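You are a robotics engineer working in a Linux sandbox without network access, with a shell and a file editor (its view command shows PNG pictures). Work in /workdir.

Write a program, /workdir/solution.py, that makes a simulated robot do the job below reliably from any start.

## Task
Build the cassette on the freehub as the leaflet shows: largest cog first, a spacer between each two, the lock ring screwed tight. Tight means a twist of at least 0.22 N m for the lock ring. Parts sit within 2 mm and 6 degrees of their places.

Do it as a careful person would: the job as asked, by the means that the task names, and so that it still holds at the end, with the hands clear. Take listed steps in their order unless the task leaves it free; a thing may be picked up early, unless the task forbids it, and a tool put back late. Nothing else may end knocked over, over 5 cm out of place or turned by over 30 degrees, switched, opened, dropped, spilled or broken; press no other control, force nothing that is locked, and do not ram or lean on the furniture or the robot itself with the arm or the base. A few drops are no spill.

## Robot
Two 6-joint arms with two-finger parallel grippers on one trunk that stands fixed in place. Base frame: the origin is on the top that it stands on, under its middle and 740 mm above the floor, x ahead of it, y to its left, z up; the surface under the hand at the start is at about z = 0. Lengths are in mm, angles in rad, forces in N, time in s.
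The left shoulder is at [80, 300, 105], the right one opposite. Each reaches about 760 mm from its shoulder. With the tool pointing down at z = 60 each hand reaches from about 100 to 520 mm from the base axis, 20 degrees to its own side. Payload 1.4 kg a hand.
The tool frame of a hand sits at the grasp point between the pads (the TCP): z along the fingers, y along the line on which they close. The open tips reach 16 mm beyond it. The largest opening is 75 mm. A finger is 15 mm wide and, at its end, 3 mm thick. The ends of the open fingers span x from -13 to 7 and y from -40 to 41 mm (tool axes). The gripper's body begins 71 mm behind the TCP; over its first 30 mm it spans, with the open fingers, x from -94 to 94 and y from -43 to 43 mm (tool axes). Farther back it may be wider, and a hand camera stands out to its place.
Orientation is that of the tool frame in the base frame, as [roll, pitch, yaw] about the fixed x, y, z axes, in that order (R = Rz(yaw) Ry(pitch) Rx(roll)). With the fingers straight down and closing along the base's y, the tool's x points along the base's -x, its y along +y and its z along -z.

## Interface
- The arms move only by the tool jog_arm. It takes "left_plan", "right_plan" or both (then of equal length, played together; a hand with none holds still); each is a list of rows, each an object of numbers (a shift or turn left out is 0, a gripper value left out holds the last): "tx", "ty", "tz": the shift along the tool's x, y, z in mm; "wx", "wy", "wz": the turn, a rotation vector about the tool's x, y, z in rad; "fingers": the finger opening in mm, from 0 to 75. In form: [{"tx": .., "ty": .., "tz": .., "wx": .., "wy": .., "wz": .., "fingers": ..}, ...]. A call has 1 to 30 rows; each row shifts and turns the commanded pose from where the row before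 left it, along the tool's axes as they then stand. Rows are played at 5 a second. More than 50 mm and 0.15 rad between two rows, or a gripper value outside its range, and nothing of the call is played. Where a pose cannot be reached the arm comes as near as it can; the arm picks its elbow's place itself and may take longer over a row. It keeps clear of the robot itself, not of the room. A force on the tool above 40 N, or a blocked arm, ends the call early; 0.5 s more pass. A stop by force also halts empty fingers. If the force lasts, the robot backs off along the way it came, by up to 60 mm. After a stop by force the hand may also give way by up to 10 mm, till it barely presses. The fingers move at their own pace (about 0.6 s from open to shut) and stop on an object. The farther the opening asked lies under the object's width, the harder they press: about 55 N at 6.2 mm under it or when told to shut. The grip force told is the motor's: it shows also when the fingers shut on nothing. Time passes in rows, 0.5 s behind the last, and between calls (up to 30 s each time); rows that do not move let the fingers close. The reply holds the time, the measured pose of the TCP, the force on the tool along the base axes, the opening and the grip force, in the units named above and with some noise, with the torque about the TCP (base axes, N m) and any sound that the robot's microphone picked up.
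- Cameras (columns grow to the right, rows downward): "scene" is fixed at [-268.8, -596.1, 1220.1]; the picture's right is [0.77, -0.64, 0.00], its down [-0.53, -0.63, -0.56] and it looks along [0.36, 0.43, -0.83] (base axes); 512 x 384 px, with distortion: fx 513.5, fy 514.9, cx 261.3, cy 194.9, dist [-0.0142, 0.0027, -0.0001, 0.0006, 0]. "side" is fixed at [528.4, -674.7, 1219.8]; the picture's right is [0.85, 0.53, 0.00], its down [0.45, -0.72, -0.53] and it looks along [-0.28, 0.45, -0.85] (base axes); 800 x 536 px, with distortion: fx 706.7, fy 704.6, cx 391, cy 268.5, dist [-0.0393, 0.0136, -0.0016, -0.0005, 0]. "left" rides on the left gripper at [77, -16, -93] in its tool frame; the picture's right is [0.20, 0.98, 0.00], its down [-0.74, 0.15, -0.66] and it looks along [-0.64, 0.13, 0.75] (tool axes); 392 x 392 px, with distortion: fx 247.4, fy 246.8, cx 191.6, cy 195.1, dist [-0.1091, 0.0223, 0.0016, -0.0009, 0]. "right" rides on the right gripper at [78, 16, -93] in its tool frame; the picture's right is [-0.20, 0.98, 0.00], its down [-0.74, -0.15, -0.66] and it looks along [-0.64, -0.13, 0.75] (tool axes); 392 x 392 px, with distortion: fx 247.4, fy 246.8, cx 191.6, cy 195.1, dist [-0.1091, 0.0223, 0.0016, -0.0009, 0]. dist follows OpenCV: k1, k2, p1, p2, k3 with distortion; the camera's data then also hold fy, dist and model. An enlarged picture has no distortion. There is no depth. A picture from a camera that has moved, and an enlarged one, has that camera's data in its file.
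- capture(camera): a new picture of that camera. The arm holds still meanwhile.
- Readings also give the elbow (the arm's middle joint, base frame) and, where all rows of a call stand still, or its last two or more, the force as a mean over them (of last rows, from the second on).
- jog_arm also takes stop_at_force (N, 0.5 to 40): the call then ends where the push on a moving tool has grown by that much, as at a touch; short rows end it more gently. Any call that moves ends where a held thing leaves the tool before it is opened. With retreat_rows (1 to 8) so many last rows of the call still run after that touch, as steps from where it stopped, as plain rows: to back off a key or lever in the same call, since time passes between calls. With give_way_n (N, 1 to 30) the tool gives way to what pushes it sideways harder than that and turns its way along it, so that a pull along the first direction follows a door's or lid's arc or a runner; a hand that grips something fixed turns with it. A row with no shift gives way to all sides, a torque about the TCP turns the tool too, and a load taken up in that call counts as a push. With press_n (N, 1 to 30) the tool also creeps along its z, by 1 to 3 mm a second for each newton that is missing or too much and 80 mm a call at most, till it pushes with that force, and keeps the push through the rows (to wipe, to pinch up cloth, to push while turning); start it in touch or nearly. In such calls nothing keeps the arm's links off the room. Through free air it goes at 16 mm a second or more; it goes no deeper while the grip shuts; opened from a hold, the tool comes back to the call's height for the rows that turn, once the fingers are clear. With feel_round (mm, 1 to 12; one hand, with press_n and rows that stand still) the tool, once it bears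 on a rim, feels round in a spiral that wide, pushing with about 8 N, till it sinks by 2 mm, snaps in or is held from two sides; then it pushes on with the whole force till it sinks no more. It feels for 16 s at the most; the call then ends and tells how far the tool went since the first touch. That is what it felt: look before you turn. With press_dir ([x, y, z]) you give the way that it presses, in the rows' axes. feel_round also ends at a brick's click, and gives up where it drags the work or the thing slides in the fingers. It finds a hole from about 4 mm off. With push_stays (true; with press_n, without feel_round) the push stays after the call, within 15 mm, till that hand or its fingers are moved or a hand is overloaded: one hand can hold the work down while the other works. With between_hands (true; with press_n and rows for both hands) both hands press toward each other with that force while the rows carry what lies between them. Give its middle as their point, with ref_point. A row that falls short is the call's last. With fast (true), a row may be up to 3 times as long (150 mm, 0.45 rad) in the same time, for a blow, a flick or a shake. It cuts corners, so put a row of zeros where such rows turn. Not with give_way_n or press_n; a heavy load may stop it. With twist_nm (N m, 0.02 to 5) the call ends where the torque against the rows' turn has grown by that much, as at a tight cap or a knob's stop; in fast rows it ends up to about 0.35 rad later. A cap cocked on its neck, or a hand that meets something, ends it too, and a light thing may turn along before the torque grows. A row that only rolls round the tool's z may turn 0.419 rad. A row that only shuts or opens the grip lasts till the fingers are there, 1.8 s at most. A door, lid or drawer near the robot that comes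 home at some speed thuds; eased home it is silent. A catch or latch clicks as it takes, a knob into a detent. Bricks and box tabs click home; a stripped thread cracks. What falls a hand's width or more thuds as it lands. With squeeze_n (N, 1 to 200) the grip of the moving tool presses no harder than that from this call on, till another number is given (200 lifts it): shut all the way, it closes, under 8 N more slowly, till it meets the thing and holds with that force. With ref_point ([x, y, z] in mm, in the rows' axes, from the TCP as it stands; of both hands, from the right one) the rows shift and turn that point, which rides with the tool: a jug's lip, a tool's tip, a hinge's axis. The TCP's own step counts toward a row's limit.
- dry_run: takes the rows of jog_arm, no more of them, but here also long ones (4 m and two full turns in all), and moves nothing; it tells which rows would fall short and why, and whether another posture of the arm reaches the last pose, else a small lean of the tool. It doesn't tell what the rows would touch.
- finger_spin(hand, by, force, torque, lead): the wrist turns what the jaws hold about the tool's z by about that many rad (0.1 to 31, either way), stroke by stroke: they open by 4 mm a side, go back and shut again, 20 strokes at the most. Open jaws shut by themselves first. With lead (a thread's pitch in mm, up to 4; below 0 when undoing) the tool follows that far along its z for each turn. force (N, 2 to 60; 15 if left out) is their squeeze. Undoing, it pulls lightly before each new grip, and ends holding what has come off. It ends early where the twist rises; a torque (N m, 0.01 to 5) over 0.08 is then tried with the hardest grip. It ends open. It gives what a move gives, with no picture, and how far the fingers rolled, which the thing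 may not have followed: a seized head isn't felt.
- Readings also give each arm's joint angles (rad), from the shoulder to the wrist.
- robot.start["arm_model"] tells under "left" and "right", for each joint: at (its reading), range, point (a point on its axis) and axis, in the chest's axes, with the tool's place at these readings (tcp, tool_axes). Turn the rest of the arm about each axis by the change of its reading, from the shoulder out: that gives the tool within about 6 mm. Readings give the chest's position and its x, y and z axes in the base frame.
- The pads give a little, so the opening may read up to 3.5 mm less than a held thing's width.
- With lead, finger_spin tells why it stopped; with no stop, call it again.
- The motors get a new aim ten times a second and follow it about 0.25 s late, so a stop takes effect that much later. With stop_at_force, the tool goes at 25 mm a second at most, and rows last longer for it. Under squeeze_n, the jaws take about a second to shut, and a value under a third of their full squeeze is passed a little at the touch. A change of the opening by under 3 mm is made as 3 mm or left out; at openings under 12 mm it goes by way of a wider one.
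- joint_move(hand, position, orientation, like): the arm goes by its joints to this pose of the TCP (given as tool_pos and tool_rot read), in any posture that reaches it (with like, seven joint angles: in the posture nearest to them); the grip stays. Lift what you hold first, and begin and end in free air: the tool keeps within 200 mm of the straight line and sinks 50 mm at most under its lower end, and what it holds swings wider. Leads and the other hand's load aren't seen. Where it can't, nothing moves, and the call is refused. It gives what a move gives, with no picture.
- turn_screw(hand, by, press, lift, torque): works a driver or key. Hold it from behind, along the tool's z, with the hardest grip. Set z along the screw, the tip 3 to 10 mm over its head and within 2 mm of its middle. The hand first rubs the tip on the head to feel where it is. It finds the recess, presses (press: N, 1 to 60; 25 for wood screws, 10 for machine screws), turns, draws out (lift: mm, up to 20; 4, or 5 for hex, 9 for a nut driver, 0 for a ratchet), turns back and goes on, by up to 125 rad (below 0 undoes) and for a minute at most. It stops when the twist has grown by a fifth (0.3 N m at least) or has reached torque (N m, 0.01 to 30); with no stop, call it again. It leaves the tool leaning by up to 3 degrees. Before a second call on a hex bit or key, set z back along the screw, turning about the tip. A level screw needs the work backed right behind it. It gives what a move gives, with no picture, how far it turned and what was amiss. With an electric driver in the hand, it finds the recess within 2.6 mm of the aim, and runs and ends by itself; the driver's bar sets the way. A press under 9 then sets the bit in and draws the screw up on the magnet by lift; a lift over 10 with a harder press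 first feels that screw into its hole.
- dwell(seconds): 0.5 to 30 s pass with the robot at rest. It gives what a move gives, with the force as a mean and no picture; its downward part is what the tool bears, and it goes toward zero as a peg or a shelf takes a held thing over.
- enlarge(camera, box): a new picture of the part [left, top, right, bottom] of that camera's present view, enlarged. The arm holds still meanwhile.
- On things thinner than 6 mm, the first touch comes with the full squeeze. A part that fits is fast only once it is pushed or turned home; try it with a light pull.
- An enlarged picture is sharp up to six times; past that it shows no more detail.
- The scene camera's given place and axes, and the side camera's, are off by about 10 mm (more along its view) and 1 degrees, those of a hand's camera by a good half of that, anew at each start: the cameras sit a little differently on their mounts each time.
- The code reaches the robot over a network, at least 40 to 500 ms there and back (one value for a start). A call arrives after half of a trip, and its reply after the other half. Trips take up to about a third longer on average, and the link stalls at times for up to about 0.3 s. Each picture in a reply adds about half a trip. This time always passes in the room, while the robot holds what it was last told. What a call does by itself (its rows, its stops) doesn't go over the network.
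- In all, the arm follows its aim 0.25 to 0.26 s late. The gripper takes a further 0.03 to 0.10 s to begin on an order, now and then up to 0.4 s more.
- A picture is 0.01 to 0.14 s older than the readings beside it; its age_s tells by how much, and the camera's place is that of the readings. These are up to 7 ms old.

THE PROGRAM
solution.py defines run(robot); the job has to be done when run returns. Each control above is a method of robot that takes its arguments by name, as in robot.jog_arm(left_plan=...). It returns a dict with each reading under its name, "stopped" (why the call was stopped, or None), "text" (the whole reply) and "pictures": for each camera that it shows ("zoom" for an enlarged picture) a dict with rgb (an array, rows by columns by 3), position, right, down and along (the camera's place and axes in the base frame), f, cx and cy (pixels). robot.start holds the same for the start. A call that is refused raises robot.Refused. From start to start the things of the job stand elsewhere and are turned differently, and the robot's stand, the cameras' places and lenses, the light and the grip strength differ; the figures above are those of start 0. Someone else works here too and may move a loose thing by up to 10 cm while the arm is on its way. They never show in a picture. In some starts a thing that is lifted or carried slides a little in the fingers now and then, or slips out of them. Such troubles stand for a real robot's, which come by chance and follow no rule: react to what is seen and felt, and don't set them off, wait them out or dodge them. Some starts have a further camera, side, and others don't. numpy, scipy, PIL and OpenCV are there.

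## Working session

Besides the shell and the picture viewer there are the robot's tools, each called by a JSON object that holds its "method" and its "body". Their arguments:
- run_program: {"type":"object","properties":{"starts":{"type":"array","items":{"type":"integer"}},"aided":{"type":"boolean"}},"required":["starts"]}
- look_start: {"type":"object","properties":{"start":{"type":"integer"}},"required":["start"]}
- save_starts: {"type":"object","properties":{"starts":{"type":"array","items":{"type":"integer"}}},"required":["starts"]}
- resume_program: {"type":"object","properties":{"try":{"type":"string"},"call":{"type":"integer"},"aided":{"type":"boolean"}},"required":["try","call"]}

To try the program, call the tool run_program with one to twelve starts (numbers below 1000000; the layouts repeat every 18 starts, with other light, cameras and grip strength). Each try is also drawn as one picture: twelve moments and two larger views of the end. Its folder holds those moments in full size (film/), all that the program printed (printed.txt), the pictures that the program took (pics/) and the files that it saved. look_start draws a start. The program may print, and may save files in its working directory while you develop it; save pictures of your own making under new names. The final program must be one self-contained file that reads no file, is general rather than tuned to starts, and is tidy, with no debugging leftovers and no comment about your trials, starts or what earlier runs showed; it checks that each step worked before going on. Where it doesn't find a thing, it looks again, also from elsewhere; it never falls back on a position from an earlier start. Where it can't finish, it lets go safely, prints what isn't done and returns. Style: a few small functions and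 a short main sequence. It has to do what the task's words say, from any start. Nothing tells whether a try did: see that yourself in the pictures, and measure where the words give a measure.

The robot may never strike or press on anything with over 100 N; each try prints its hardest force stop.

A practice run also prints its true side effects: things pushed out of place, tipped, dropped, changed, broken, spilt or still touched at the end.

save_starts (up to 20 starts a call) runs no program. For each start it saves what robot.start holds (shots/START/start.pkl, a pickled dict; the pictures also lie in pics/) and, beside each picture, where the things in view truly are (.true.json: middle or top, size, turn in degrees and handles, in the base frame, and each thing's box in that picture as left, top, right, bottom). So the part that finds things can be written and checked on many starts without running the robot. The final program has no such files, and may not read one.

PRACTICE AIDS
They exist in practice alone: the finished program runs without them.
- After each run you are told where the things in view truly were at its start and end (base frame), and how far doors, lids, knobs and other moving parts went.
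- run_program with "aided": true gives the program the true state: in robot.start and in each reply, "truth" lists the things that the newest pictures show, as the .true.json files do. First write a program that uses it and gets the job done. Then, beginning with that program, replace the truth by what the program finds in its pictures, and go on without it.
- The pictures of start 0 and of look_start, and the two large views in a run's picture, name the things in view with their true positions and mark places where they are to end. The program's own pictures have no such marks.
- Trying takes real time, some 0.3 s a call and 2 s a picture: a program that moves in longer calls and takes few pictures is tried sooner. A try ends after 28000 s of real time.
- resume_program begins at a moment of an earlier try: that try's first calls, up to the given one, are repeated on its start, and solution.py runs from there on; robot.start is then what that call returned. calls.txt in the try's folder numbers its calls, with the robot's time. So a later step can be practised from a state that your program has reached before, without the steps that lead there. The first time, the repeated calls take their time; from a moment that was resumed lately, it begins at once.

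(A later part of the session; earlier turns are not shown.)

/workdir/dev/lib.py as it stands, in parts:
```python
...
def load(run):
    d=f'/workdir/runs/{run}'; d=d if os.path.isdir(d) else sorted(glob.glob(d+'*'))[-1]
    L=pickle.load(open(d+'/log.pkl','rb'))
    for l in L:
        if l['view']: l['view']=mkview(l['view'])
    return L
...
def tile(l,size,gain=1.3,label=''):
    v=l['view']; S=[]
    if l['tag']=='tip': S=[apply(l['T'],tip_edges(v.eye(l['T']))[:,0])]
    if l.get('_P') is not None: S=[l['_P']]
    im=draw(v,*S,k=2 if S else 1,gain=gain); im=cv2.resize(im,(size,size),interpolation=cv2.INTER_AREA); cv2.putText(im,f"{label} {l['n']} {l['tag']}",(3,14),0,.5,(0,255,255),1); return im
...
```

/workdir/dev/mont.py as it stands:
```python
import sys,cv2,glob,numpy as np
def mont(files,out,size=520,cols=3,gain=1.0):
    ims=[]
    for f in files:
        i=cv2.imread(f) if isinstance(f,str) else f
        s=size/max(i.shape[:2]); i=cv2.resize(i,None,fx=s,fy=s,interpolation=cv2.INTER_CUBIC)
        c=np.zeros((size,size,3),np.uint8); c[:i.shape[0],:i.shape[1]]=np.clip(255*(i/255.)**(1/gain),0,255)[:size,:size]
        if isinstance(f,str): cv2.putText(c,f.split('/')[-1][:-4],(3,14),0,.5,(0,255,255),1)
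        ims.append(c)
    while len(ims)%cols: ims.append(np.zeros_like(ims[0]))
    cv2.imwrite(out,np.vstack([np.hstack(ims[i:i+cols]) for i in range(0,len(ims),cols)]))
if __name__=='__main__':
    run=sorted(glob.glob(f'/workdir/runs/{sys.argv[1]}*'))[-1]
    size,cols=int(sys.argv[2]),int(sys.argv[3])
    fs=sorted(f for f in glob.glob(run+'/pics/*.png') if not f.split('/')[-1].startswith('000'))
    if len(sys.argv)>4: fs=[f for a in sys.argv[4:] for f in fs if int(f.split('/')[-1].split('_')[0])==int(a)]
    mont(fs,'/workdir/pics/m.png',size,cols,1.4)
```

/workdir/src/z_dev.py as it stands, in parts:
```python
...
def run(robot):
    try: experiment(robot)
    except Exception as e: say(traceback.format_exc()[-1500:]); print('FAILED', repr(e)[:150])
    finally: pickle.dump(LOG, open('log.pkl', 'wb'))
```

{"method": "run_program", "body": {"starts": [36,37,38,39,40,41,42,44,49,50,51,53], "aided": true}}

```text
start 36: the program ran to its end; ended at 1546 s after 687 calls; force stops 0; side effects: none; picture: runs/027_start36/film.png
truly, at the start (base frame, mm): twenty-eight tooth cog middle [290.0, 241.0, 64.0], turned 88.0 degrees; cog spacer middle [226.0, -251.0, 17.0], turned -93.0 degrees; twenty-four tooth cog middle [290.0, 143.0, 57.0], turned 90.0 degrees; cog spacer middle [214.0, -327.0, 17.0], turned -90.0 degrees; twenty-one tooth cog middle [290.0, 343.0, 50.0], turned 90.0 degrees; cog spacer middle [220.0, -400.0, 17.0], turned -90.0 degrees; eighteen tooth cog middle [289.0, 95.0, 44.0], turned 0.0 degrees; cog spacer middle [308.0, -262.0, 14.0], turned -87.0 degrees; sixteen tooth cog middle [289.0, 195.0, 40.0], turned 0.0 degrees; cog spacer middle [309.0, -338.0, 14.0], turned -90.0 degrees; fourteen tooth cog middle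 [288.0, 295.0, 36.0], turned 0.0 degrees; lock ring middle [310.0, -400.0, 20.0], turned -90.0 degrees; leaflet middle [508.0, -45.0, 133.0], turned -92.0 degrees; small enamel tin middle [580.0, 530.0, 36.0], turned -110.0 degrees; enamel mug middle [580.0, -630.0, 40.0], turned -76.0 degrees
truly, at the end (base frame, mm): twenty-eight tooth cog middle [239.0, -50.0, 93.0], turned -171.0 degrees; cog spacer middle [240.0, -50.0, 107.0], turned -127.0 degrees; twenty-four tooth cog middle [240.0, -51.0, 99.0], turned -170.0 degrees; cog spacer middle [240.0, -50.0, 112.0], turned 32.0 degrees; twenty-one tooth cog middle [240.0, -50.0, 104.0], turned -167.0 degrees; cog spacer middle [240.0, -50.0, 118.0], turned 56.0 degrees; eighteen tooth cog middle [240.0, -50.0, 110.0], turned -168.0 degrees; cog spacer middle [240.0, -50.0, 101.0], turned -120.0 degrees; sixteen tooth cog middle [240.0, -50.0, 115.0], turned -170.0 degrees; cog spacer middle [240.0, -50.0, 96.0], turned -121.0 degrees; fourteen tooth cog middle [240.0, -51.0, 121.0], turned -169.0 degrees; lock ring middle [240.0, -50.0, 127.0], turned 30.0 degrees; leaflet middle [508.0, -45.0, 133.0], turned -92.0 degrees; small enamel tin middle [580.0, 530.0, 36.0], turned -110.0 degrees; enamel mug middle [580.0, -630.0, 40.0], turned -76.0 degrees
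DONE 687 1545.8

start 37: the program ran to its end; ended at 1343 s after 661 calls; force stops 0; side effects: none; picture: runs/027_start37/film.png
truly, at the start (base frame, mm): twenty-eight tooth cog middle [340.0, 343.0, 65.0], turned 90.0 degrees; cog spacer middle [268.0, -160.0, 14.0], turned -89.0 degrees; twenty-four tooth cog middle [340.0, 243.0, 57.0], turned 90.0 degrees; cog spacer middle [265.0, -234.0, 14.0], turned -94.0 degrees; twenty-one tooth cog middle [340.0, 443.0, 50.0], turned 90.0 degrees; cog spacer middle [270.0, -300.0, 17.0], turned -90.0 degrees; eighteen tooth cog middle [339.0, 195.0, 44.0], turned 0.0 degrees; cog spacer middle [362.0, -150.0, 17.0], turned -87.0 degrees; sixteen tooth cog middle [339.0, 295.0, 40.0], turned 0.0 degrees; cog spacer middle [360.0, -225.0, 17.0], turned -90.0 degrees; fourteen tooth cog middle [338.0, 395.0, 36.0], turned 0.0 degrees; lock ring middle [360.0, -300.0, 20.0], turned -90.0 degrees; leaflet middle [559.0, 13.0, 133.0], turned -96.0 degrees; enamel mug middle [630.0, -530.0, 40.0], turned -76.0 degrees; small enamel tin middle [630.0, 630.0, 36.0], turned -110.0 degrees
truly, at the end (base frame, mm): twenty-eight tooth cog middle [289.0, 50.0, 93.0], turned -171.0 degrees; cog spacer middle [290.0, 50.0, 112.0], turned -123.0 degrees; twenty-four tooth cog middle [290.0, 50.0, 99.0], turned -169.0 degrees; cog spacer middle [290.0, 50.0, 118.0], turned -125.0 degrees; twenty-one tooth cog middle [289.0, 50.0, 104.0], turned -170.0 degrees; cog spacer middle [290.0, 50.0, 96.0], turned -123.0 degrees; eighteen tooth cog middle [290.0, 51.0, 110.0], turned -170.0 degrees; cog spacer middle [290.0, 50.0, 101.0], turned -120.0 degrees; sixteen tooth cog middle [290.0, 50.0, 115.0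], turned -172.0 degrees; cog spacer middle [290.0, 50.0, 107.0], turned -123.0 degrees; fourteen tooth cog middle [290.0, 50.0, 121.0], turned -169.0 degrees; lock ring middle [290.0, 50.0, 127.0], turned 13.0 degrees; leaflet middle [559.0, 13.0, 133.0], turned -96.0 degrees; enamel mug middle [630.0, -530.0, 40.0], turned -76.0 degrees
DONE 661 1342.5

start 38: the program ran to its end; ended at 1321 s after 622 calls; force stops 0; side effects: none; picture: runs/027_start38/film.png
truly, at the start (base frame, mm): twenty-eight tooth cog middle [340.0, 393.0, 65.0], turned 90.0 degrees; cog spacer middle [270.0, -100.0, 17.0], turned -90.0 degrees; twenty-four tooth cog middle [340.0, 293.0, 57.0], turned 90.0 degrees; cog spacer middle [270.0, -175.0, 17.0], turned -90.0 degrees; twenty-one tooth cog middle [340.0, 493.0, 50.0], turned 90.0 degrees; cog spacer middle [268.0, -238.0, 14.0], turned -95.0 degrees; eighteen tooth cog middle [339.0, 245.0, 44.0], turned 0.0 degrees; cog spacer middle [358.0, -108.0, 17.0], turned -92.0 degrees; sixteen tooth cog middle [339.0, 345.0, 40.0], turned 0.0 degrees; cog spacer middle [359.0, -175.0, 17.0], turned -88.0 degrees; fourteen tooth cog middle [338.0, 445.0, 36.0], turned 0.0 degrees; lock ring middle [360.0, -250.0, 20.0], turned -90.0 degrees; leaflet middle [551.0, 83.0, 133.0], turned -101.0 degrees; enamel mug middle [630.0, -480.0, 40.0], turned -76.0 degrees
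truly, at the end (base frame, mm): twenty-eight tooth cog middle [289.0, 100.0, 93.0], turned -169.0 degrees; cog spacer middle [290.0, 100.0, 107.0], turned -119.0 degrees; twenty-four tooth cog middle [289.0, 99.0, 99.0], turned -170.0 degrees; cog spacer middle [290.0, 100.0, 112.0], turned -119.0 degrees; twenty-one tooth cog middle [290.0, 99.0, 104.0], turned -170.0 degrees; cog spacer middle [268.0, -238.0, 14.0], turned -95.0 degrees; eighteen tooth cog middle [291.0, 100.0, 110.0], turned -171.0 degrees; cog spacer middle [290.0, 100.0, 101.0], turned -121.0 degrees; sixteen tooth cog middle [285.0, -19.0, 1.0], turned -11.0 degrees; cog spacer middle [290.0, 100.0, 96.0], turned -117.0 degrees; fourteen tooth cog middle [338.0, 445.0, 36.0], turned 0.0 degrees; lock ring middle [360.0, -250.0, 20.0], turned -90.0 degrees; leaflet middle [551.0, 83.0, 133.0], turned -101.0 degrees; enamel mug middle [630.0, -480.0, 40.0], turned -76.0 degrees
the left arm: stopped in row 4 (left hand): the held thing left the tool; the commanded pose is now the measured one; trying again
the right arm: stopped in row 16 (right hand): the held thing left the tool; the commanded pose is now the measured one; trying again
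the left hand did not get hold of the 16T cog; trying again
the left hand did not get hold of the 16T cog; trying again
the left hand did not get hold of the 16T cog; trying again
the left hand did not get hold of the 16T cog; trying again
the left hand did not get hold of the 16T cog; trying again
the left hand did not get hold of the 16T cog; trying again
the left hand did not get hold of the 16T cog; trying again
the left hand did not get hold of the 16T cog; trying again
the left hand did not get hold of the 16T cog; trying again
FAILED Lost('it went wrong too many times')

start 39: the program ran to its end; ended at 1439 s after 686 calls; force stops 0; side effects: none; picture: runs/027_start39/film.png
truly, at the start (base frame, mm): twenty-eight tooth cog middle [340.0, 393.0, 65.0], turned 90.0 degrees; cog spacer middle [276.0, -102.0, 17.0], turned -90.0 degrees; twenty-four tooth cog middle [340.0, 293.0, 57.0], turned 90.0 degrees; cog spacer middle [274.0, -184.0, 14.0], turned -90.0 degrees; twenty-one tooth cog middle [340.0, 493.0, 50.0], turned 90.0 degrees; cog spacer middle [270.0, -250.0, 17.0], turned -90.0 degrees; eighteen tooth cog middle [339.0, 245.0, 44.0], turned 0.0 degrees; cog spacer middle [360.0, -100.0, 17.0], turned -90.0 degrees; sixteen tooth cog middle [339.0, 345.0, 40.0], turned 0.0 degrees; cog spacer middle [363.0, -164.0, 14.0], turned -89.0 degrees; fourteen tooth cog middle [338.0, 445.0, 36.0], turned 0.0 degrees; lock ring middle [360.0, -250.0, 20.0], turned -90.0 degrees; leaflet middle [559.0, 82.0, 133.0], turned -74.0 degrees; enamel mug middle [630.0, -480.0, 40.0], turned -76.0 degrees
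truly, at the end (base frame, mm): twenty-eight tooth cog middle [289.0, 100.0, 93.0], turned -169.0 degrees; cog spacer middle [290.0, 100.0, 96.0], turned -118.0 degrees; twenty-four tooth cog middle [289.0, 100.0, 99.0], turned -170.0 degrees; cog spacer middle [290.0, 100.0, 112.0], turned -168.0 degrees; twenty-one tooth cog middle [289.0, 100.0, 104.0], turned -169.0 degrees; cog spacer middle [290.0, 100.0, 118.0], turned -118.0 degrees; eighteen tooth cog middle [290.0, 100.0, 110.0], turned -173.0 degrees; cog spacer middle [290.0, 100.0, 107.0], turned -119.0 degrees; sixteen tooth cog middle [290.0, 100.0, 115.0], turned -171.0 degrees; cog spacer middle [290.0, 100.0, 101.0], turned 56.0 degrees; fourteen tooth cog middle [290.0, 100.0, 121.0], turned -170.0 degrees; lock ring middle [290.0, 100.0, 127.0], turned 142.0 degrees; leaflet middle [559.0, 82.0, 133.0], turned -74.0 degrees; enamel mug middle [630.0, -480.0, 40.0], turned -76.0 degrees
DONE 686 1438.8

start 40: the program ran to its end; ended at 1482 s after 697 calls; force stops 0; side effects: none; picture: runs/027_start40/film.png
truly, at the start (base frame, mm): twenty-eight tooth cog middle [340.0, 293.0, 65.0], turned 90.0 degrees; cog spacer middle [269.0, -213.0, 14.0], turned -81.0 degrees; twenty-four tooth cog middle [340.0, 193.0, 57.0], turned 90.0 degrees; cog spacer middle [270.0, -275.0, 17.0], turned -90.0 degrees; twenty-one tooth cog middle [340.0, 393.0, 50.0], turned 90.0 degrees; cog spacer middle [268.0, -339.0, 14.0], turned -88.0 degrees; eighteen tooth cog middle [339.0, 145.0, 44.0], turned 0.0 degrees; cog spacer middle [360.0, -200.0, 17.0], turned -104.0 degrees; sixteen tooth cog middle [339.0, 245.0, 40.0], turned 0.0 degrees; cog spacer middle [360.0, -275.0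, 17.0], turned -90.0 degrees; fourteen tooth cog middle [338.0, 345.0, 36.0], turned 0.0 degrees; lock ring middle [364.0, -349.0, 20.0], turned -89.0 degrees; leaflet middle [535.0, -74.0, 133.0], turned -91.0 degrees; enamel mug middle [630.0, -580.0, 40.0], turned -76.0 degrees; small enamel tin middle [630.0, 580.0, 36.0], turned -110.0 degrees
truly, at the end (base frame, mm): twenty-eight tooth cog middle [290.0, 0.0, 93.0], turned -169.0 degrees; cog spacer middle [290.0, 0.0, 118.0], turned -117.0 degrees; twenty-four tooth cog middle [289.0, -1.0, 99.0], turned -171.0 degrees; cog spacer middle [290.0, 1.0, 112.0], turned -129.0 degrees; twenty-one tooth cog middle [289.0, -1.0, 104.0], turned -171.0 degrees; cog spacer middle [290.0, 0.0, 107.0], turned 20.0 degrees; eighteen tooth cog middle [290.0, 0.0, 110.0], turned -173.0 degrees; cog spacer middle [290.0, 0.0, 101.0], turned -142.0 degrees; sixteen tooth cog middle [290.0, 1.0, 115.0], turned -172.0 degrees; cog spacer middle [290.0, 0.0, 96.0], turned -128.0 degrees; fourteen tooth cog middle [290.0, 0.0, 121.0], turned -168.0 degrees; lock ring middle [290.0, 0.0, 127.0], turned 18.0 degrees; leaflet middle [535.0, -74.0, 133.0], turned -91.0 degrees; enamel mug middle [630.0, -580.0, 40.0], turned -76.0 degrees; small enamel tin middle [630.0, 580.0, 36.0], turned -110.0 degrees
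DONE 697 1482.0

start 41: the program ran to its end; ended at 636 s after 267 calls; force stops 1, the hardest at 40 N; side effects: cs cog28 is still touched; picture: runs/027_start41/film.png
truly, at the start (base frame, mm): twenty-eight tooth cog middle [340.0, 293.0, 65.0], turned 90.0 degrees; cog spacer middle [270.0, -200.0, 17.0], turned -90.0 degrees; twenty-four tooth cog middle [340.0, 193.0, 57.0], turned 90.0 degrees; cog spacer middle [270.0, -275.0, 17.0], turned -90.0 degrees; twenty-one tooth cog middle [340.0, 393.0, 50.0], turned 90.0 degrees; cog spacer middle [270.0, -350.0, 17.0], turned -90.0 degrees; eighteen tooth cog middle [339.0, 145.0, 44.0], turned 0.0 degrees; cog spacer middle [357.0, -209.0, 14.0], turned -96.0 degrees; sixteen tooth cog middle [339.0, 245.0, 40.0], turned 0.0 degrees; cog spacer middle [356.0, -275.0, 17.0], turned -95.0 degrees; fourteen tooth cog middle [338.0, 345.0, 36.0], turned 0.0 degrees; lock ring middle [355.0, -352.0, 20.0], turned -88.0 degrees; leaflet middle [507.0, -79.0, 133.0], turned -87.0 degrees; enamel mug middle [630.0, -580.0, 40.0], turned -76.0 degrees; small enamel tin middle [630.0, 580.0, 36.0], turned -110.0 degrees
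truly, at the end (base frame, mm): twenty-eight tooth cog middle [144.0, -47.0, 1.0], turned -82.0 degrees; cog spacer middle [270.0, -200.0, 17.0], turned -90.0 degrees; twenty-four tooth cog middle [340.0, 193.0, 57.0], turned 90.0 degrees; cog spacer middle [270.0, -275.0, 17.0], turned -90.0 degrees; twenty-one tooth cog middle [340.0, 393.0, 50.0], turned 90.0 degrees; cog spacer middle [270.0, -350.0, 17.0], turned -90.0 degrees; eighteen tooth cog middle [339.0, 145.0, 44.0], turned 0.0 degrees; cog spacer middle [357.0, -209.0, 14.0], turned -96.0 degrees; sixteen tooth cog middle [339.0, 245.0, 40.0], turned 0.0 degrees; cog spacer middle [356.0, -275.0, 17.0], turned -95.0 degrees; fourteen tooth cog middle [338.0, 345.0, 36.0], turned 0.0 degrees; lock ring middle [355.0, -352.0, 20.0], turned -88.0 degrees; leaflet middle [507.0, -79.0, 133.0], turned -87.0 degrees; enamel mug middle [630.0, -580.0, 40.0], turned -76.0 degrees
the right arm: stopped in row 18 (right hand): the held thing left the tool; the commanded pose is now the measured one; trying again
the left hand did not get hold of the 28T cog; trying again
the left arm: stopped in row 17 (left hand): the held thing left the tool; the commanded pose is now the measured one; trying again
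the left arm: stopped in row 2 (left hand): the force on the tool passed its limit at 40 N (the readings are from after the stop); the commanded pose is now the measured one; trying again
the left hand did not get hold of the 28T cog; trying again
the left hand did not get hold of the 28T cog; trying again
the left hand did not get hold of the 28T cog; trying again
the left hand did not get hold of the 28T cog; trying again
the left hand did not get hold of the 28T cog; trying again
the left hand did not get hold of the 28T cog; trying again
FAILED Lost('it went wrong too many times')

start 42: the program ran to its end; ended at 1328 s after 645 calls; force stops 0; side effects: none; picture: runs/027_start42/film.png
truly, at the start (base frame, mm): twenty-eight tooth cog middle [340.0, 343.0, 65.0], turned 90.0 degrees; cog spacer middle [267.0, -161.0, 14.0], turned -94.0 degrees; twenty-four tooth cog middle [340.0, 243.0, 57.0], turned 90.0 degrees; cog spacer middle [266.0, -235.0, 14.0], turned -86.0 degrees; twenty-one tooth cog middle [340.0, 443.0, 50.0], turned 90.0 degrees; cog spacer middle [270.0, -300.0, 17.0], turned -90.0 degrees; eighteen tooth cog middle [339.0, 195.0, 44.0], turned 0.0 degrees; cog spacer middle [354.0, -161.0, 14.0], turned -90.0 degrees; sixteen tooth cog middle [339.0, 295.0, 40.0], turned 0.0 degrees; cog spacer middle [360.0, -225.0, 17.0], turned -90.0 degrees; fourteen tooth cog middle [338.0, 395.0, 36.0], turned 0.0 degrees; lock ring middle [360.0, -300.0, 20.0], turned -90.0 degrees; leaflet middle [584.0, 112.0, 133.0], turned -93.0 degrees; enamel mug middle [630.0, -530.0, 40.0], turned -76.0 degrees; small enamel tin middle [630.0, 630.0, 36.0], turned -110.0 degrees
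truly, at the end (base frame, mm): twenty-eight tooth cog middle [290.0, 50.0, 93.0], turned -170.0 degrees; cog spacer middle [290.0, 50.0, 118.0], turned -127.0 degrees; twenty-four tooth cog middle [289.0, 50.0, 99.0], turned -170.0 degrees; cog spacer middle [290.0, 50.0, 112.0], turned -119.0 degrees; twenty-one tooth cog middle [290.0, 50.0, 104.0], turned -171.0 degrees; cog spacer middle [290.0, 50.0, 101.0], turned 58.0 degrees; eighteen tooth cog middle [289.0, 50.0, 110.0], turned -172.0 degrees; cog spacer middle [290.0, 50.0, 107.0], turned -122.0 degrees; sixteen tooth cog middle [290.0, 50.0, 115.0], turned -171.0 degrees; cog spacer middle [290.0, 50.0, 96.0], turned -122.0 degrees; fourteen tooth cog middle [290.0, 50.0, 121.0], turned -169.0 degrees; lock ring middle [290.0, 50.0, 127.0], turned 22.0 degrees; leaflet middle [584.0, 112.0, 133.0], turned -93.0 degrees; enamel mug middle [630.0, -530.0, 40.0], turned -76.0 degrees
DONE 645 1327.8

start 44: the program ran to its end; ended at 1331 s after 628 calls; force stops 0; side effects: none; picture: runs/027_start44/film.png
truly, at the start (base frame, mm): twenty-eight tooth cog middle [340.0, 243.0, 65.0], turned 90.0 degrees; cog spacer middle [270.0, -263.0, 15.0], turned -90.0 degrees; twenty-four tooth cog middle [340.0, 143.0, 57.0], turned 90.0 degrees; cog spacer middle [270.0, -325.0, 17.0], turned -90.0 degrees; twenty-one tooth cog middle [340.0, 343.0, 50.0], turned 90.0 degrees; cog spacer middle [270.0, -400.0, 17.0], turned -90.0 degrees; eighteen tooth cog middle [339.0, 95.0, 44.0], turned 0.0 degrees; cog spacer middle [360.0, -250.0, 17.0], turned -90.0 degrees; sixteen tooth cog middle [339.0, 195.0, 40.0], turned 0.0 degrees; cog spacer middle [365.0, -326.0, 17.0],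 turned -90.0 degrees; fourteen tooth cog middle [338.0, 295.0, 36.0], turned 0.0 degrees; lock ring middle [360.0, -400.0, 20.0], turned -90.0 degrees; leaflet middle [556.0, -56.0, 133.0], turned -96.0 degrees; small enamel tin middle [630.0, 530.0, 36.0], turned -110.0 degrees; enamel mug middle [630.0, -630.0, 40.0], turned -76.0 degrees
truly, at the end (base frame, mm): twenty-eight tooth cog middle [289.0, -50.0, 93.0], turned -171.0 degrees; cog spacer middle [290.0, -50.0, 96.0], turned -141.0 degrees; twenty-four tooth cog middle [290.0, -51.0, 99.0], turned -170.0 degrees; cog spacer middle [290.0, -50.0, 112.0], turned 46.0 degrees; twenty-one tooth cog middle [290.0, -51.0, 104.0], turned -171.0 degrees; cog spacer middle [290.0, -50.0, 118.0], turned 45.0 degrees; eighteen tooth cog middle [289.0, -50.0, 109.0], turned -171.0 degrees; cog spacer middle [290.0, -49.0, 107.0], turned -134.0 degrees; sixteen tooth cog middle [290.0, -51.0, 115.0], turned -172.0 degrees; cog spacer middle [290.0, -50.0, 101.0], turned -134.0 degrees; fourteen tooth cog middle [289.0, -50.0, 121.0], turned -171.0 degrees; lock ring middle [290.0, -50.0, 127.0], turned 6.0 degrees; leaflet middle [556.0, -56.0, 133.0], turned -96.0 degrees; small enamel tin middle [630.0, 530.0, 36.0], turned -110.0 degrees
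DONE 628 1331.4

start 49: the program ran to its end; ended at 1503 s after 711 calls; force stops 0; side effects: none; picture: runs/027_start49/film.png
truly, at the start (base frame, mm): twenty-eight tooth cog middle [290.0, 343.0, 65.0], turned 90.0 degrees; cog spacer middle [220.0, -150.0, 17.0], turned -90.0 degrees; twenty-four tooth cog middle [290.0, 243.0, 57.0], turned 90.0 degrees; cog spacer middle [220.0, -225.0, 17.0], turned -90.0 degrees; twenty-one tooth cog middle [290.0, 443.0, 50.0], turned 90.0 degrees; cog spacer middle [217.0, -298.0, 17.0], turned -84.0 degrees; eighteen tooth cog middle [289.0, 195.0, 44.0], turned 0.0 degrees; cog spacer middle [304.0, -142.0, 15.0], turned -92.0 degrees; sixteen tooth cog middle [289.0, 295.0, 40.0], turned 0.0 degrees; cog spacer middle [312.0, -215.0, 14.0], turned -84.0 degrees; fourteen tooth cog middle [288.0, 395.0, 36.0], turned 0.0 degrees; lock ring middle [310.0, -300.0, 20.0], turned -90.0 degrees; enamel mug middle [580.0, -530.0, 40.0], turned -76.0 degrees; leaflet middle [541.0, -11.0, 133.0], turned -91.0 degrees; small enamel tin middle [580.0, 630.0, 36.0], turned -110.0 degrees
truly, at the end (base frame, mm): twenty-eight tooth cog middle [239.0, 50.0, 93.0], turned -169.0 degrees; cog spacer middle [240.0, 50.0, 112.0], turned -121.0 degrees; twenty-four tooth cog middle [240.0, 50.0, 99.0], turned -171.0 degrees; cog spacer middle [240.0, 50.0, 96.0], turned -117.0 degrees; twenty-one tooth cog middle [240.0, 50.0, 104.0], turned -170.0 degrees; cog spacer middle [240.0, 51.0, 118.0], turned 72.0 degrees; eighteen tooth cog middle [241.0, 50.0, 110.0], turned -171.0 degrees; cog spacer middle [240.0, 50.0, 107.0], turned -119.0 degrees; sixteen tooth cog middle [240.0, 50.0, 115.0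], turned -173.0 degrees; cog spacer middle [240.0, 50.0, 101.0], turned -155.0 degrees; fourteen tooth cog middle [240.0, 50.0, 121.0], turned -169.0 degrees; lock ring middle [240.0, 50.0, 127.0], turned -23.0 degrees; leaflet middle [541.0, -11.0, 133.0], turned -91.0 degrees; enamel mug middle [580.0, -530.0, 40.0], turned -76.0 degrees; small enamel tin middle [580.0, 630.0, 36.0], turned -110.0 degrees
DONE 711 1502.8

start 50: the program ran to its end; ended at 1555 s after 756 calls; force stops 0; side effects: none; picture: runs/027_start50/film.png
truly, at the start (base frame, mm): twenty-eight tooth cog middle [340.0, 443.0, 65.0], turned 90.0 degrees; cog spacer middle [270.0, -50.0, 17.0], turned -90.0 degrees; twenty-four tooth cog middle [340.0, 343.0, 57.0], turned 90.0 degrees; cog spacer middle [269.0, -136.0, 14.0], turned -82.0 degrees; twenty-one tooth cog middle [340.0, 543.0, 50.0], turned 90.0 degrees; cog spacer middle [270.0, -200.0, 17.0], turned -90.0 degrees; eighteen tooth cog middle [339.0, 295.0, 44.0], turned 0.0 degrees; cog spacer middle [360.0, -50.0, 17.0], turned -90.0 degrees; sixteen tooth cog middle [339.0, 395.0, 40.0], turned 0.0 degrees; cog spacer middle [360.0, -125.0, 17.0], turned -90.0 degrees; fourteen tooth cog middle [338.0, 495.0, 36.0], turned 0.0 degrees; lock ring middle [360.0, -200.0, 20.0], turned -90.0 degrees; enamel mug middle [630.0, -430.0, 40.0], turned -76.0 degrees; leaflet middle [552.0, 28.0, 133.0], turned -90.0 degrees
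truly, at the end (base frame, mm): twenty-eight tooth cog middle [289.0, 150.0, 93.0], turned -169.0 degrees; cog spacer middle [290.0, 150.0, 118.0], turned -111.0 degrees; twenty-four tooth cog middle [289.0, 149.0, 99.0], turned -169.0 degrees; cog spacer middle [290.0, 150.0, 112.0], turned -101.0 degrees; twenty-one tooth cog middle [290.0, 150.0, 104.0], turned -167.0 degrees; cog spacer middle [290.0, 150.0, 96.0], turned -116.0 degrees; eighteen tooth cog middle [290.0, 150.0, 110.0], turned -168.0 degrees; cog spacer middle [290.0, 150.0, 107.0], turned -114.0 degrees; sixteen tooth cog middle [289.0, 150.0, 115.0], turned -171.0 degrees; cog spacer middle [290.0, 150.0, 101.0], turned -115.0 degrees; fourteen tooth cog middle [290.0, 150.0, 121.0], turned -168.0 degrees; lock ring middle [290.0, 150.0, 127.0], turned -147.0 degrees; enamel mug middle [630.0, -430.0, 40.0], turned -76.0 degrees; leaflet middle [552.0, 28.0, 133.0], turned -90.0 degrees
DONE 756 1554.9

start 51: the program ran to its end; ended at 1485 s after 682 calls; force stops 0; side effects: none; picture: runs/027_start51/film.png
truly, at the start (base frame, mm): twenty-eight tooth cog middle [340.0, 293.0, 65.0], turned 90.0 degrees; cog spacer middle [273.0, -210.0, 14.0], turned -94.0 degrees; twenty-four tooth cog middle [340.0, 193.0, 57.0], turned 90.0 degrees; cog spacer middle [270.0, -275.0, 17.0], turned -90.0 degrees; twenty-one tooth cog middle [340.0, 393.0, 50.0], turned 90.0 degrees; cog spacer middle [270.0, -350.0, 17.0], turned -90.0 degrees; eighteen tooth cog middle [339.0, 145.0, 44.0], turned 0.0 degrees; cog spacer middle [360.0, -201.0, 17.0], turned -87.0 degrees; sixteen tooth cog middle [339.0, 245.0, 40.0], turned 0.0 degrees; cog spacer middle [357.0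, -275.0, 17.0], turned -89.0 degrees; fourteen tooth cog middle [338.0, 345.0, 36.0], turned 0.0 degrees; lock ring middle [366.0, -341.0, 18.0], turned -92.0 degrees; leaflet middle [557.0, 37.0, 133.0], turned -85.0 degrees; enamel mug middle [630.0, -580.0, 40.0], turned -76.0 degrees; small enamel tin middle [630.0, 580.0, 36.0], turned -110.0 degrees
truly, at the end (base frame, mm): twenty-eight tooth cog middle [290.0, 0.0, 93.0], turned -169.0 degrees; cog spacer middle [290.0, 1.0, 101.0], turned -130.0 degrees; twenty-four tooth cog middle [290.0, 0.0, 99.0], turned -170.0 degrees; cog spacer middle [290.0, 0.0, 112.0], turned -126.0 degrees; twenty-one tooth cog middle [290.0, 0.0, 104.0], turned -170.0 degrees; cog spacer middle [290.0, 0.0, 118.0], turned 54.0 degrees; eighteen tooth cog middle [290.0, 0.0, 109.0], turned -172.0 degrees; cog spacer middle [290.0, 0.0, 107.0], turned -122.0 degrees; sixteen tooth cog middle [290.0, 0.0, 115.0], turned -172.0 degrees; cog spacer middle [290.0, 0.0, 96.0], turned -125.0 degrees; fourteen tooth cog middle [289.0, -1.0, 121.0], turned -171.0 degrees; lock ring middle [290.0, 0.0, 127.0], turned 174.0 degrees; leaflet middle [557.0, 37.0, 133.0], turned -85.0 degrees; enamel mug middle [630.0, -580.0, 40.0], turned -76.0 degrees; small enamel tin middle [630.0, 580.0, 36.0], turned -110.0 degrees
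the lock ring does not go over the hub; trying again
DONE 682 1485.0

start 53: the program ran to its end; ended at 1521 s after 714 calls; force stops 0; side effects: none; picture: runs/027_start53/film.png
truly, at the start (base frame, mm): twenty-eight tooth cog middle [340.0, 393.0, 65.0], turned 90.0 degrees; cog spacer middle [270.0, -100.0, 17.0], turned -90.0 degrees; twenty-four tooth cog middle [340.0, 293.0, 57.0], turned 90.0 degrees; cog spacer middle [270.0, -175.0, 17.0], turned -90.0 degrees; twenty-one tooth cog middle [340.0, 493.0, 50.0], turned 90.0 degrees; cog spacer middle [270.0, -250.0, 17.0], turned -90.0 degrees; eighteen tooth cog middle [339.0, 245.0, 44.0], turned 0.0 degrees; cog spacer middle [362.0, -100.0, 17.0], turned -90.0 degrees; sixteen tooth cog middle [339.0, 345.0, 40.0], turned 0.0 degrees; cog spacer middle [360.0, -175.0, 17.0], turned -90.0 degrees; fourteen tooth cog middle [338.0, 445.0, 36.0], turned 0.0 degrees; lock ring middle [362.0, -239.0, 19.0], turned -95.0 degrees; leaflet middle [582.0, 186.0, 133.0], turned -78.0 degrees; enamel mug middle [630.0, -480.0, 40.0], turned -76.0 degrees
truly, at the end (base frame, mm): twenty-eight tooth cog middle [290.0, 99.0, 93.0], turned -169.0 degrees; cog spacer middle [290.0, 100.0, 118.0], turned -118.0 degrees; twenty-four tooth cog middle [290.0, 100.0, 99.0], turned -169.0 degrees; cog spacer middle [290.0, 100.0, 112.0], turned -118.0 degrees; twenty-one tooth cog middle [290.0, 100.0, 104.0], turned -168.0 degrees; cog spacer middle [290.0, 100.0, 96.0], turned -119.0 degrees; eighteen tooth cog middle [290.0, 100.0, 110.0], turned -169.0 degrees; cog spacer middle [290.0, 100.0, 107.0], turned -118.0 degrees; sixteen tooth cog middle [290.0, 100.0, 115.0], turned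 -170.0 degrees; cog spacer middle [290.0, 100.0, 101.0], turned -117.0 degrees; fourteen tooth cog middle [290.0, 100.0, 121.0], turned -169.0 degrees; lock ring middle [290.0, 100.0, 127.0], turned 28.0 degrees; leaflet middle [582.0, 186.0, 133.0], turned -78.0 degrees; enamel mug middle [630.0, -480.0, 40.0], turned -76.0 degrees
DONE 714 1520.6
```

```bash
cd /workdir
for s in 38 41; do echo == $s; grep -v "tip {\|hub {" runs/027_start$s/dev.txt | grep -B4 -A200 -m1 "STOP" | cut -c1-150 | head -62; done
```

```text
== 38
[61] cog {'teeth': 28, 'T': [50.1, 293.9, 67.0, 71.2, 71.3, -67.9], 'share': 0.73}
[62] cog {'teeth': 28, 'T': [50.1, 293.9, 67.0, 71.3, 71.4, -67.8], 'share': 0.74}
[62] choice {'cost': 0.19}
[70] shut {'w': 1.7, 'name': '28T cog'}
[71] STOP jog_arm stopped in row 4 (left hand): the held thing left the tool; the commanded pose is now the 
[72] trouble {'why': 'the left arm: stopped in row 4 (left hand): the held thing left the tool; the commanded pose is now the measured one'}
[78] cog {'teeth': 28, 'T': [97.2, 266.1, 2.4, 11.2, 9.5, 22.3], 'share': 0.13}
[80] cog {'teeth': 28, 'T': [82.9, 266.5, 14.6, 1.0, 1.1, 47.8], 'share': 0.11}
[82] cog {'teeth': 28, 'T': [91.9, 361.5, 2.6, -11.7, -13.7, -143.1], 'share': 0.11}
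[84] cog {'teeth': 28, 'T': [33.9, 342.5, 2.1, 12.3, -2.7, -18.1], 'share': 0.17}
[87] cog {'teeth': 28, 'T': [65.0, 280.1, 1.1, -2.6, 8.8, -170.0], 'share': 0.18}
[89] cog {'teeth': 28, 'T': [154.8, 50.7, 17.2, 29.7, 4.2, 168.3], 'share': 0.14}
[92] cog {'teeth': 28, 'T': [16.7, 40.4, 2.0, 15.7, 6.3, -95.1], 'share': 0.09}
[95] cog {'teeth': 28, 'T': [83.0, 411.9, 14.3, 13.7, -0.8, -8.2], 'share': 0.09}
[98] cog {'teeth': 28, 'T': [86.5, 404.4, 14.3, -6.9, -9.7, 40.1], 'share': 0.14}
[100] cog {'teeth': 28, 'T': [-226.6, 297.3, 15.0, -3.4, -10.4, -14.9], 'share': 0.07}
[102] cog {'teeth': 28, 'T': [-30.0, 338.4, 14.9, 7.7, 18.8, -47.5], 'share': 0.12}
[105] cog {'teeth': 28, 'T': [51.1, 292.8, 66.5, 69.1, 77.7, -71.7], 'share': 0.75}
[106] cog {'teeth': 28, 'T': [51.0, 292.6, 66.5, 69.0, 77.7, -71.6], 'share': 0.77}
[106] choice {'cost': 0.2}
[117] shut {'w': 1.7, 'name': '28T cog'}
[122] cog {'teeth': 28, 'T': [-80.1, -90.5, 198.8, 131.9, -47.9, -78.7], 'share': 0.79}
[122] choice {'off': 239.0, 'cost': 0.24, 'way': 263.93}
[129] shut {'w': 1.7, 'name': '28T cog'}
[136] cog {'teeth': 28, 'T': [-4.5, -11.5, 154.1, -8.1, -19.0, -168.0], 'share': 0.66}
[141] cog {'teeth': 28, 'T': [3.5, 3.4, 144.1, -3.6, -16.9, -169.0], 'share': 0.81}
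[148] above {'miss': 0.57, 'held': [-2.9, 0.8, 48.3, -89.7, 12.5, 14.0]}
[152] sink {'name': '28T cog', 'place': [0.96, 0.47, 128.7], 'F': [-0.3, -0.4, 0.7]}
[154] laid {'tip': [-11.23, -50.38, 102.39], 'F': [-0.6, -0.3, 1.5]}
[157] seated {'name': '28T cog', 'dz': -0.01, 'share': 0.8}
checkpoint cog28 158
[160] ring {'T': [73.3, -275.3, 11.1, -0.7, -2.3, -0.1], 'score': 0.98, 'share': 0.99}
[160] choice {'way': 270, 'pitch': 24.0, 'cost': 0.42}
[166] ring {'T': [68.6, -270.5, 16.5, -0.3, -0.2, -0.0], 'score': 0.84, 'share': 0.92}
[170] down {'lift': 0.0, 'off': [-0.7, 0.26, -0.41]}
[172] shut {'w': 41.4, 'name': 'spacer'}
[175] ring {'T': [5.3, 19.3, 164.4, 8.9, -1.6, -27.5], 'score': 0.98, 'share': 0.89}
[178] ring {'T': [1.3, 2.6, 144.8, 8.6, -4.8, -1.0], 'score': 0.98, 'share': 0.9}
[182] above {'miss': 0.44, 'held': [4.5, -0.2, 14.3, 79.8, -136.8, -17.6]}
[186] sink {'name': 'spacer', 'place': [0.86, 3.03, 107.77], 'F': [-2.4, -2.9, -1.2]}
[189] seated {'name': 'spacer', 'dz': -0.01, 'share': 0.91}
checkpoint spacer28 190
[192] cog {'teeth': 24, 'T': [54.0, 291.1, 55.6, 80.6, 52.3, -54.9], 'share': 0.16}
[195] cog {'teeth': 24, 'T': [51.3, 193.4, 57.6, 30.8, -113.4, 108.1], 'share': 0.62}
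[196] cog {'teeth': 24, 'T': [51.3, 193.6, 57.7, 90.6, -23.9, 23.2], 'share': 0.65}
[196] choice {'cost': 0.17}
[202] shut {'w': 1.5, 'name': '24T cog'}
[207] cog {'teeth': 24, 'T': [-80.0, -92.3, 202.4, 125.1, -57.5, -73.7], 'share': 0.81}
[207] choice {'off': 249.0, 'cost': 0.22, 'way': 262.95}
[213] shut {'w': 1.5, 'name': '24T cog'}
[221] cog {'teeth': 24, 'T': [2.1, -11.3, 166.0, -5.6, -17.9, -168.9], 'share': 0.62}
[227] cog {'teeth': 24, 'T': [2.0, 4.1, 142.6, -5.8, -16.8, -168.8], 'share': 0.78}
[230] above {'miss': 0.56, 'held': [-3.3, 1.1, 40.2, -89.7, 13.2, 14.5]}
[234] sink {'name': '24T cog', 'place': [0.62, -0.94, 126.32], 'F': [0.1, 0.6, 0.2]}
[236] laid {'tip': [-12.18, -42.59, 108.0], 'F': [0.5, 0.5, 1.1]}
[239] seated {'name': '24T cog', 'dz': -0.14, 'share': 0.78}
checkpoint cog24 240
[242] ring {'T': [70.0, -207.9, 13.7, -0.6, -0.9, 0.1], 'score': 0.98, 'share': 0.95}
[242] choice {'way': 270, 'pitch': 24.0, 'cost': 0.59}
[246] ring {'T': [68.2, -204.1, 16.0, -0.5, -0.3, -0.0], 'score': 0.94, 'share': 0.91}
[248] down {'lift': 0.0, 'off': [0.58, 0.61, 0.01]}
[250] shut {'w': 41.6, 'name': 'spacer'}
== 41
[71] cog {'teeth': 28, 'T': [-83.7, 12.8, 200.5, 126.1, -53.3, -76.6], 'share': 0.72}
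[71] choice {'off': 247.0, 'cost': 0.38, 'way': 264.9}
[77] shut {'w': 1.6, 'name': '28T cog'}
[83] SOUND ['heard: thud']
[83] STOP jog_arm stopped in row 18 (right hand): the held thing left the tool; the commanded pose is now th
[84] trouble {'why': 'the right arm: stopped in row 18 (right hand): the held thing left the tool; the commanded pose is now the measured one'}
[90] cog {'teeth': 28, 'T': [-41.1, -100.8, 8.8, -0.9, -0.9, -142.2], 'share': 0.83}
[93] cog {'teeth': 28, 'T': [-40.6, -102.3, 8.5, -0.6, -1.0, -142.2], 'share': 0.84}
[102] down {'tip': [3.33, 37.21, -0.57], 'F': [2.8, -4.0, 3.3]}
[104] shut {'w': 0.0, 'name': '28T cog'}
[104] trouble {'why': 'the left hand did not get hold of the 28T cog'}
[112] cog {'teeth': 28, 'T': [-37.5, -106.3, 8.9, -0.9, -0.9, -144.1], 'share': 0.81}
[115] cog {'teeth': 28, 'T': [-36.4, -108.0, 8.4, -0.6, -1.0, -144.2], 'share': 0.84}
[125] down {'tip': [-4.89, 35.12, -1.27], 'F': [1.6, -2.2, 3.5]}
[127] shut {'w': 40.8, 'name': '28T cog'}
[129] SOUND ['heard: thud']
[129] STOP jog_arm stopped in row 17 (left hand): the held thing left the tool; the commanded pose is now the
[130] trouble {'why': 'the left arm: stopped in row 17 (left hand): the held thing left the tool; the commanded pose is now the measured one'}
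[136] cog {'teeth': 28, 'T': [-148.4, -46.9, 2.7, -0.4, 0.5, -78.8], 'share': 0.95}
[138] cog {'teeth': 28, 'T': [-147.5, -47.2, 1.2, 0.0, 0.4, -78.8], 'share': 0.82}
[144] down {'tip': [18.9, 31.32, -0.48], 'F': [-0.8, -2.5, 5.0]}
[145] STOP jog_arm stopped in row 2 (left hand): the force on the tool passed its limit at 40 N (the readings
[146] trouble {'why': 'the left arm: stopped in row 2 (left hand): the force on the tool passed its limit at 40 N (the readings are from after the sto
[154] cog {'teeth': 28, 'T': [-150.2, -45.5, 2.9, -0.4, 0.5, -80.0], 'share': 0.93}
[157] cog {'teeth': 28, 'T': [-149.5, -46.3, 1.3, 0.0, 0.4, -80.0], 'share': 0.82}
[163] down {'tip': [20.36, 30.73, -0.47], 'F': [1.8, -1.5, 3.6]}
[165] shut {'w': 0.0, 'name': '28T cog'}
[165] trouble {'why': 'the left hand did not get hold of the 28T cog'}
[173] cog {'teeth': 28, 'T': [-144.8, -48.0, 2.6, -0.4, 0.6, -80.0], 'share': 0.95}
[176] cog {'teeth': 28, 'T': [-144.5, -48.6, 1.4, -0.1, 0.5, -80.1], 'share': 0.81}
[185] down {'tip': [20.5, 31.57, -0.61], 'F': [0.5, -1.2, 2.9]}
[187] shut {'w': 0.0, 'name': '28T cog'}
[187] trouble {'why': 'the left hand did not get hold of the 28T cog'}
[195] cog {'teeth': 28, 'T': [-148.2, -46.6, 2.7, -0.4, 0.6, -81.5], 'share': 0.95}
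[198] cog {'teeth': 28, 'T': [-147.3, -47.1, 1.5, -0.0, 0.4, -81.5], 'share': 0.83}
[205] down {'tip': [18.99, 31.4, -0.33], 'F': [0.7, -3.0, 4.5]}
[207] shut {'w': 0.0, 'name': '28T cog'}
[207] trouble {'why': 'the left hand did not get hold of the 28T cog'}
[215] cog {'teeth': 28, 'T': [-151.2, -45.5, 2.8, -0.5, 0.6, -82.3], 'share': 0.9}
[218] cog {'teeth': 28, 'T': [-150.8, -45.9, 1.5, 0.0, 0.5, -82.4], 'share': 0.83}
[223] down {'tip': [21.27, 31.61, -0.94], 'F': [0.2, -0.5, 6.8]}
[225] shut {'w': 0.0, 'name': '28T cog'}
[225] trouble {'why': 'the left hand did not get hold of the 28T cog'}
[233] cog {'teeth': 28, 'T': [-147.3, -47.5, 2.4, -0.5, 0.5, -82.7], 'share': 0.96}
[235] cog {'teeth': 28, 'T': [-146.5, -48.0, 1.4, 0.0, 0.4, -82.7], 'share': 0.82}
[244] down {'tip': [22.18, 31.57, -0.17], 'F': [0.3, -1.8, 3.6]}
[246] shut {'w': 0.0, 'name': '28T cog'}
[246] trouble {'why': 'the left hand did not get hold of the 28T cog'}
[254] cog {'teeth': 28, 'T': [-146.5, -48.6, 2.7, -0.4, 0.5, -82.3], 'share': 0.96}
[257] cog {'teeth': 28, 'T': [-146.1, -48.7, 1.2, 0.0, 0.4, -82.5], 'share': 0.82}
[265] down {'tip': [22.71, 30.79, -0.16], 'F': [0.8, -1.2, 5.1]}
[267] shut {'w': 0.0, 'name': '28T cog'}
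[267] trouble {'why': 'the left hand did not get hold of the 28T cog'}
Traceback (most recent call last):
  File "solution.py", line 1313, in run
    try: experiment(robot)
         ~~~~~~~~~~^^^^^^^
  File "solution.py", line 1321, in experiment
    persist(c,add,part)
    ~~~~~~~^^^^^^^^^^^^
  File "solution.py", line 1228, in persist
    raise Lost('it went wrong too many times')
```

```bash
cd /workdir/dev; cat > s5.py <<'EOF'
from lib import *
ims=[]
for r in ('027_start38','027_start41'):
    L=load(r); n0=[l['n'] for l in L if l['tag']=='trouble'][0]
    ims+=[tile(l,392,1.3,r[-2:]) for l in L if l['view'] and l['tag']=='shut' and l['n']>n0][:10]
mont(ims,'/workdir/pics/m.png',392,5)
EOF
python3 s5.py
```

```text
(no output)
```

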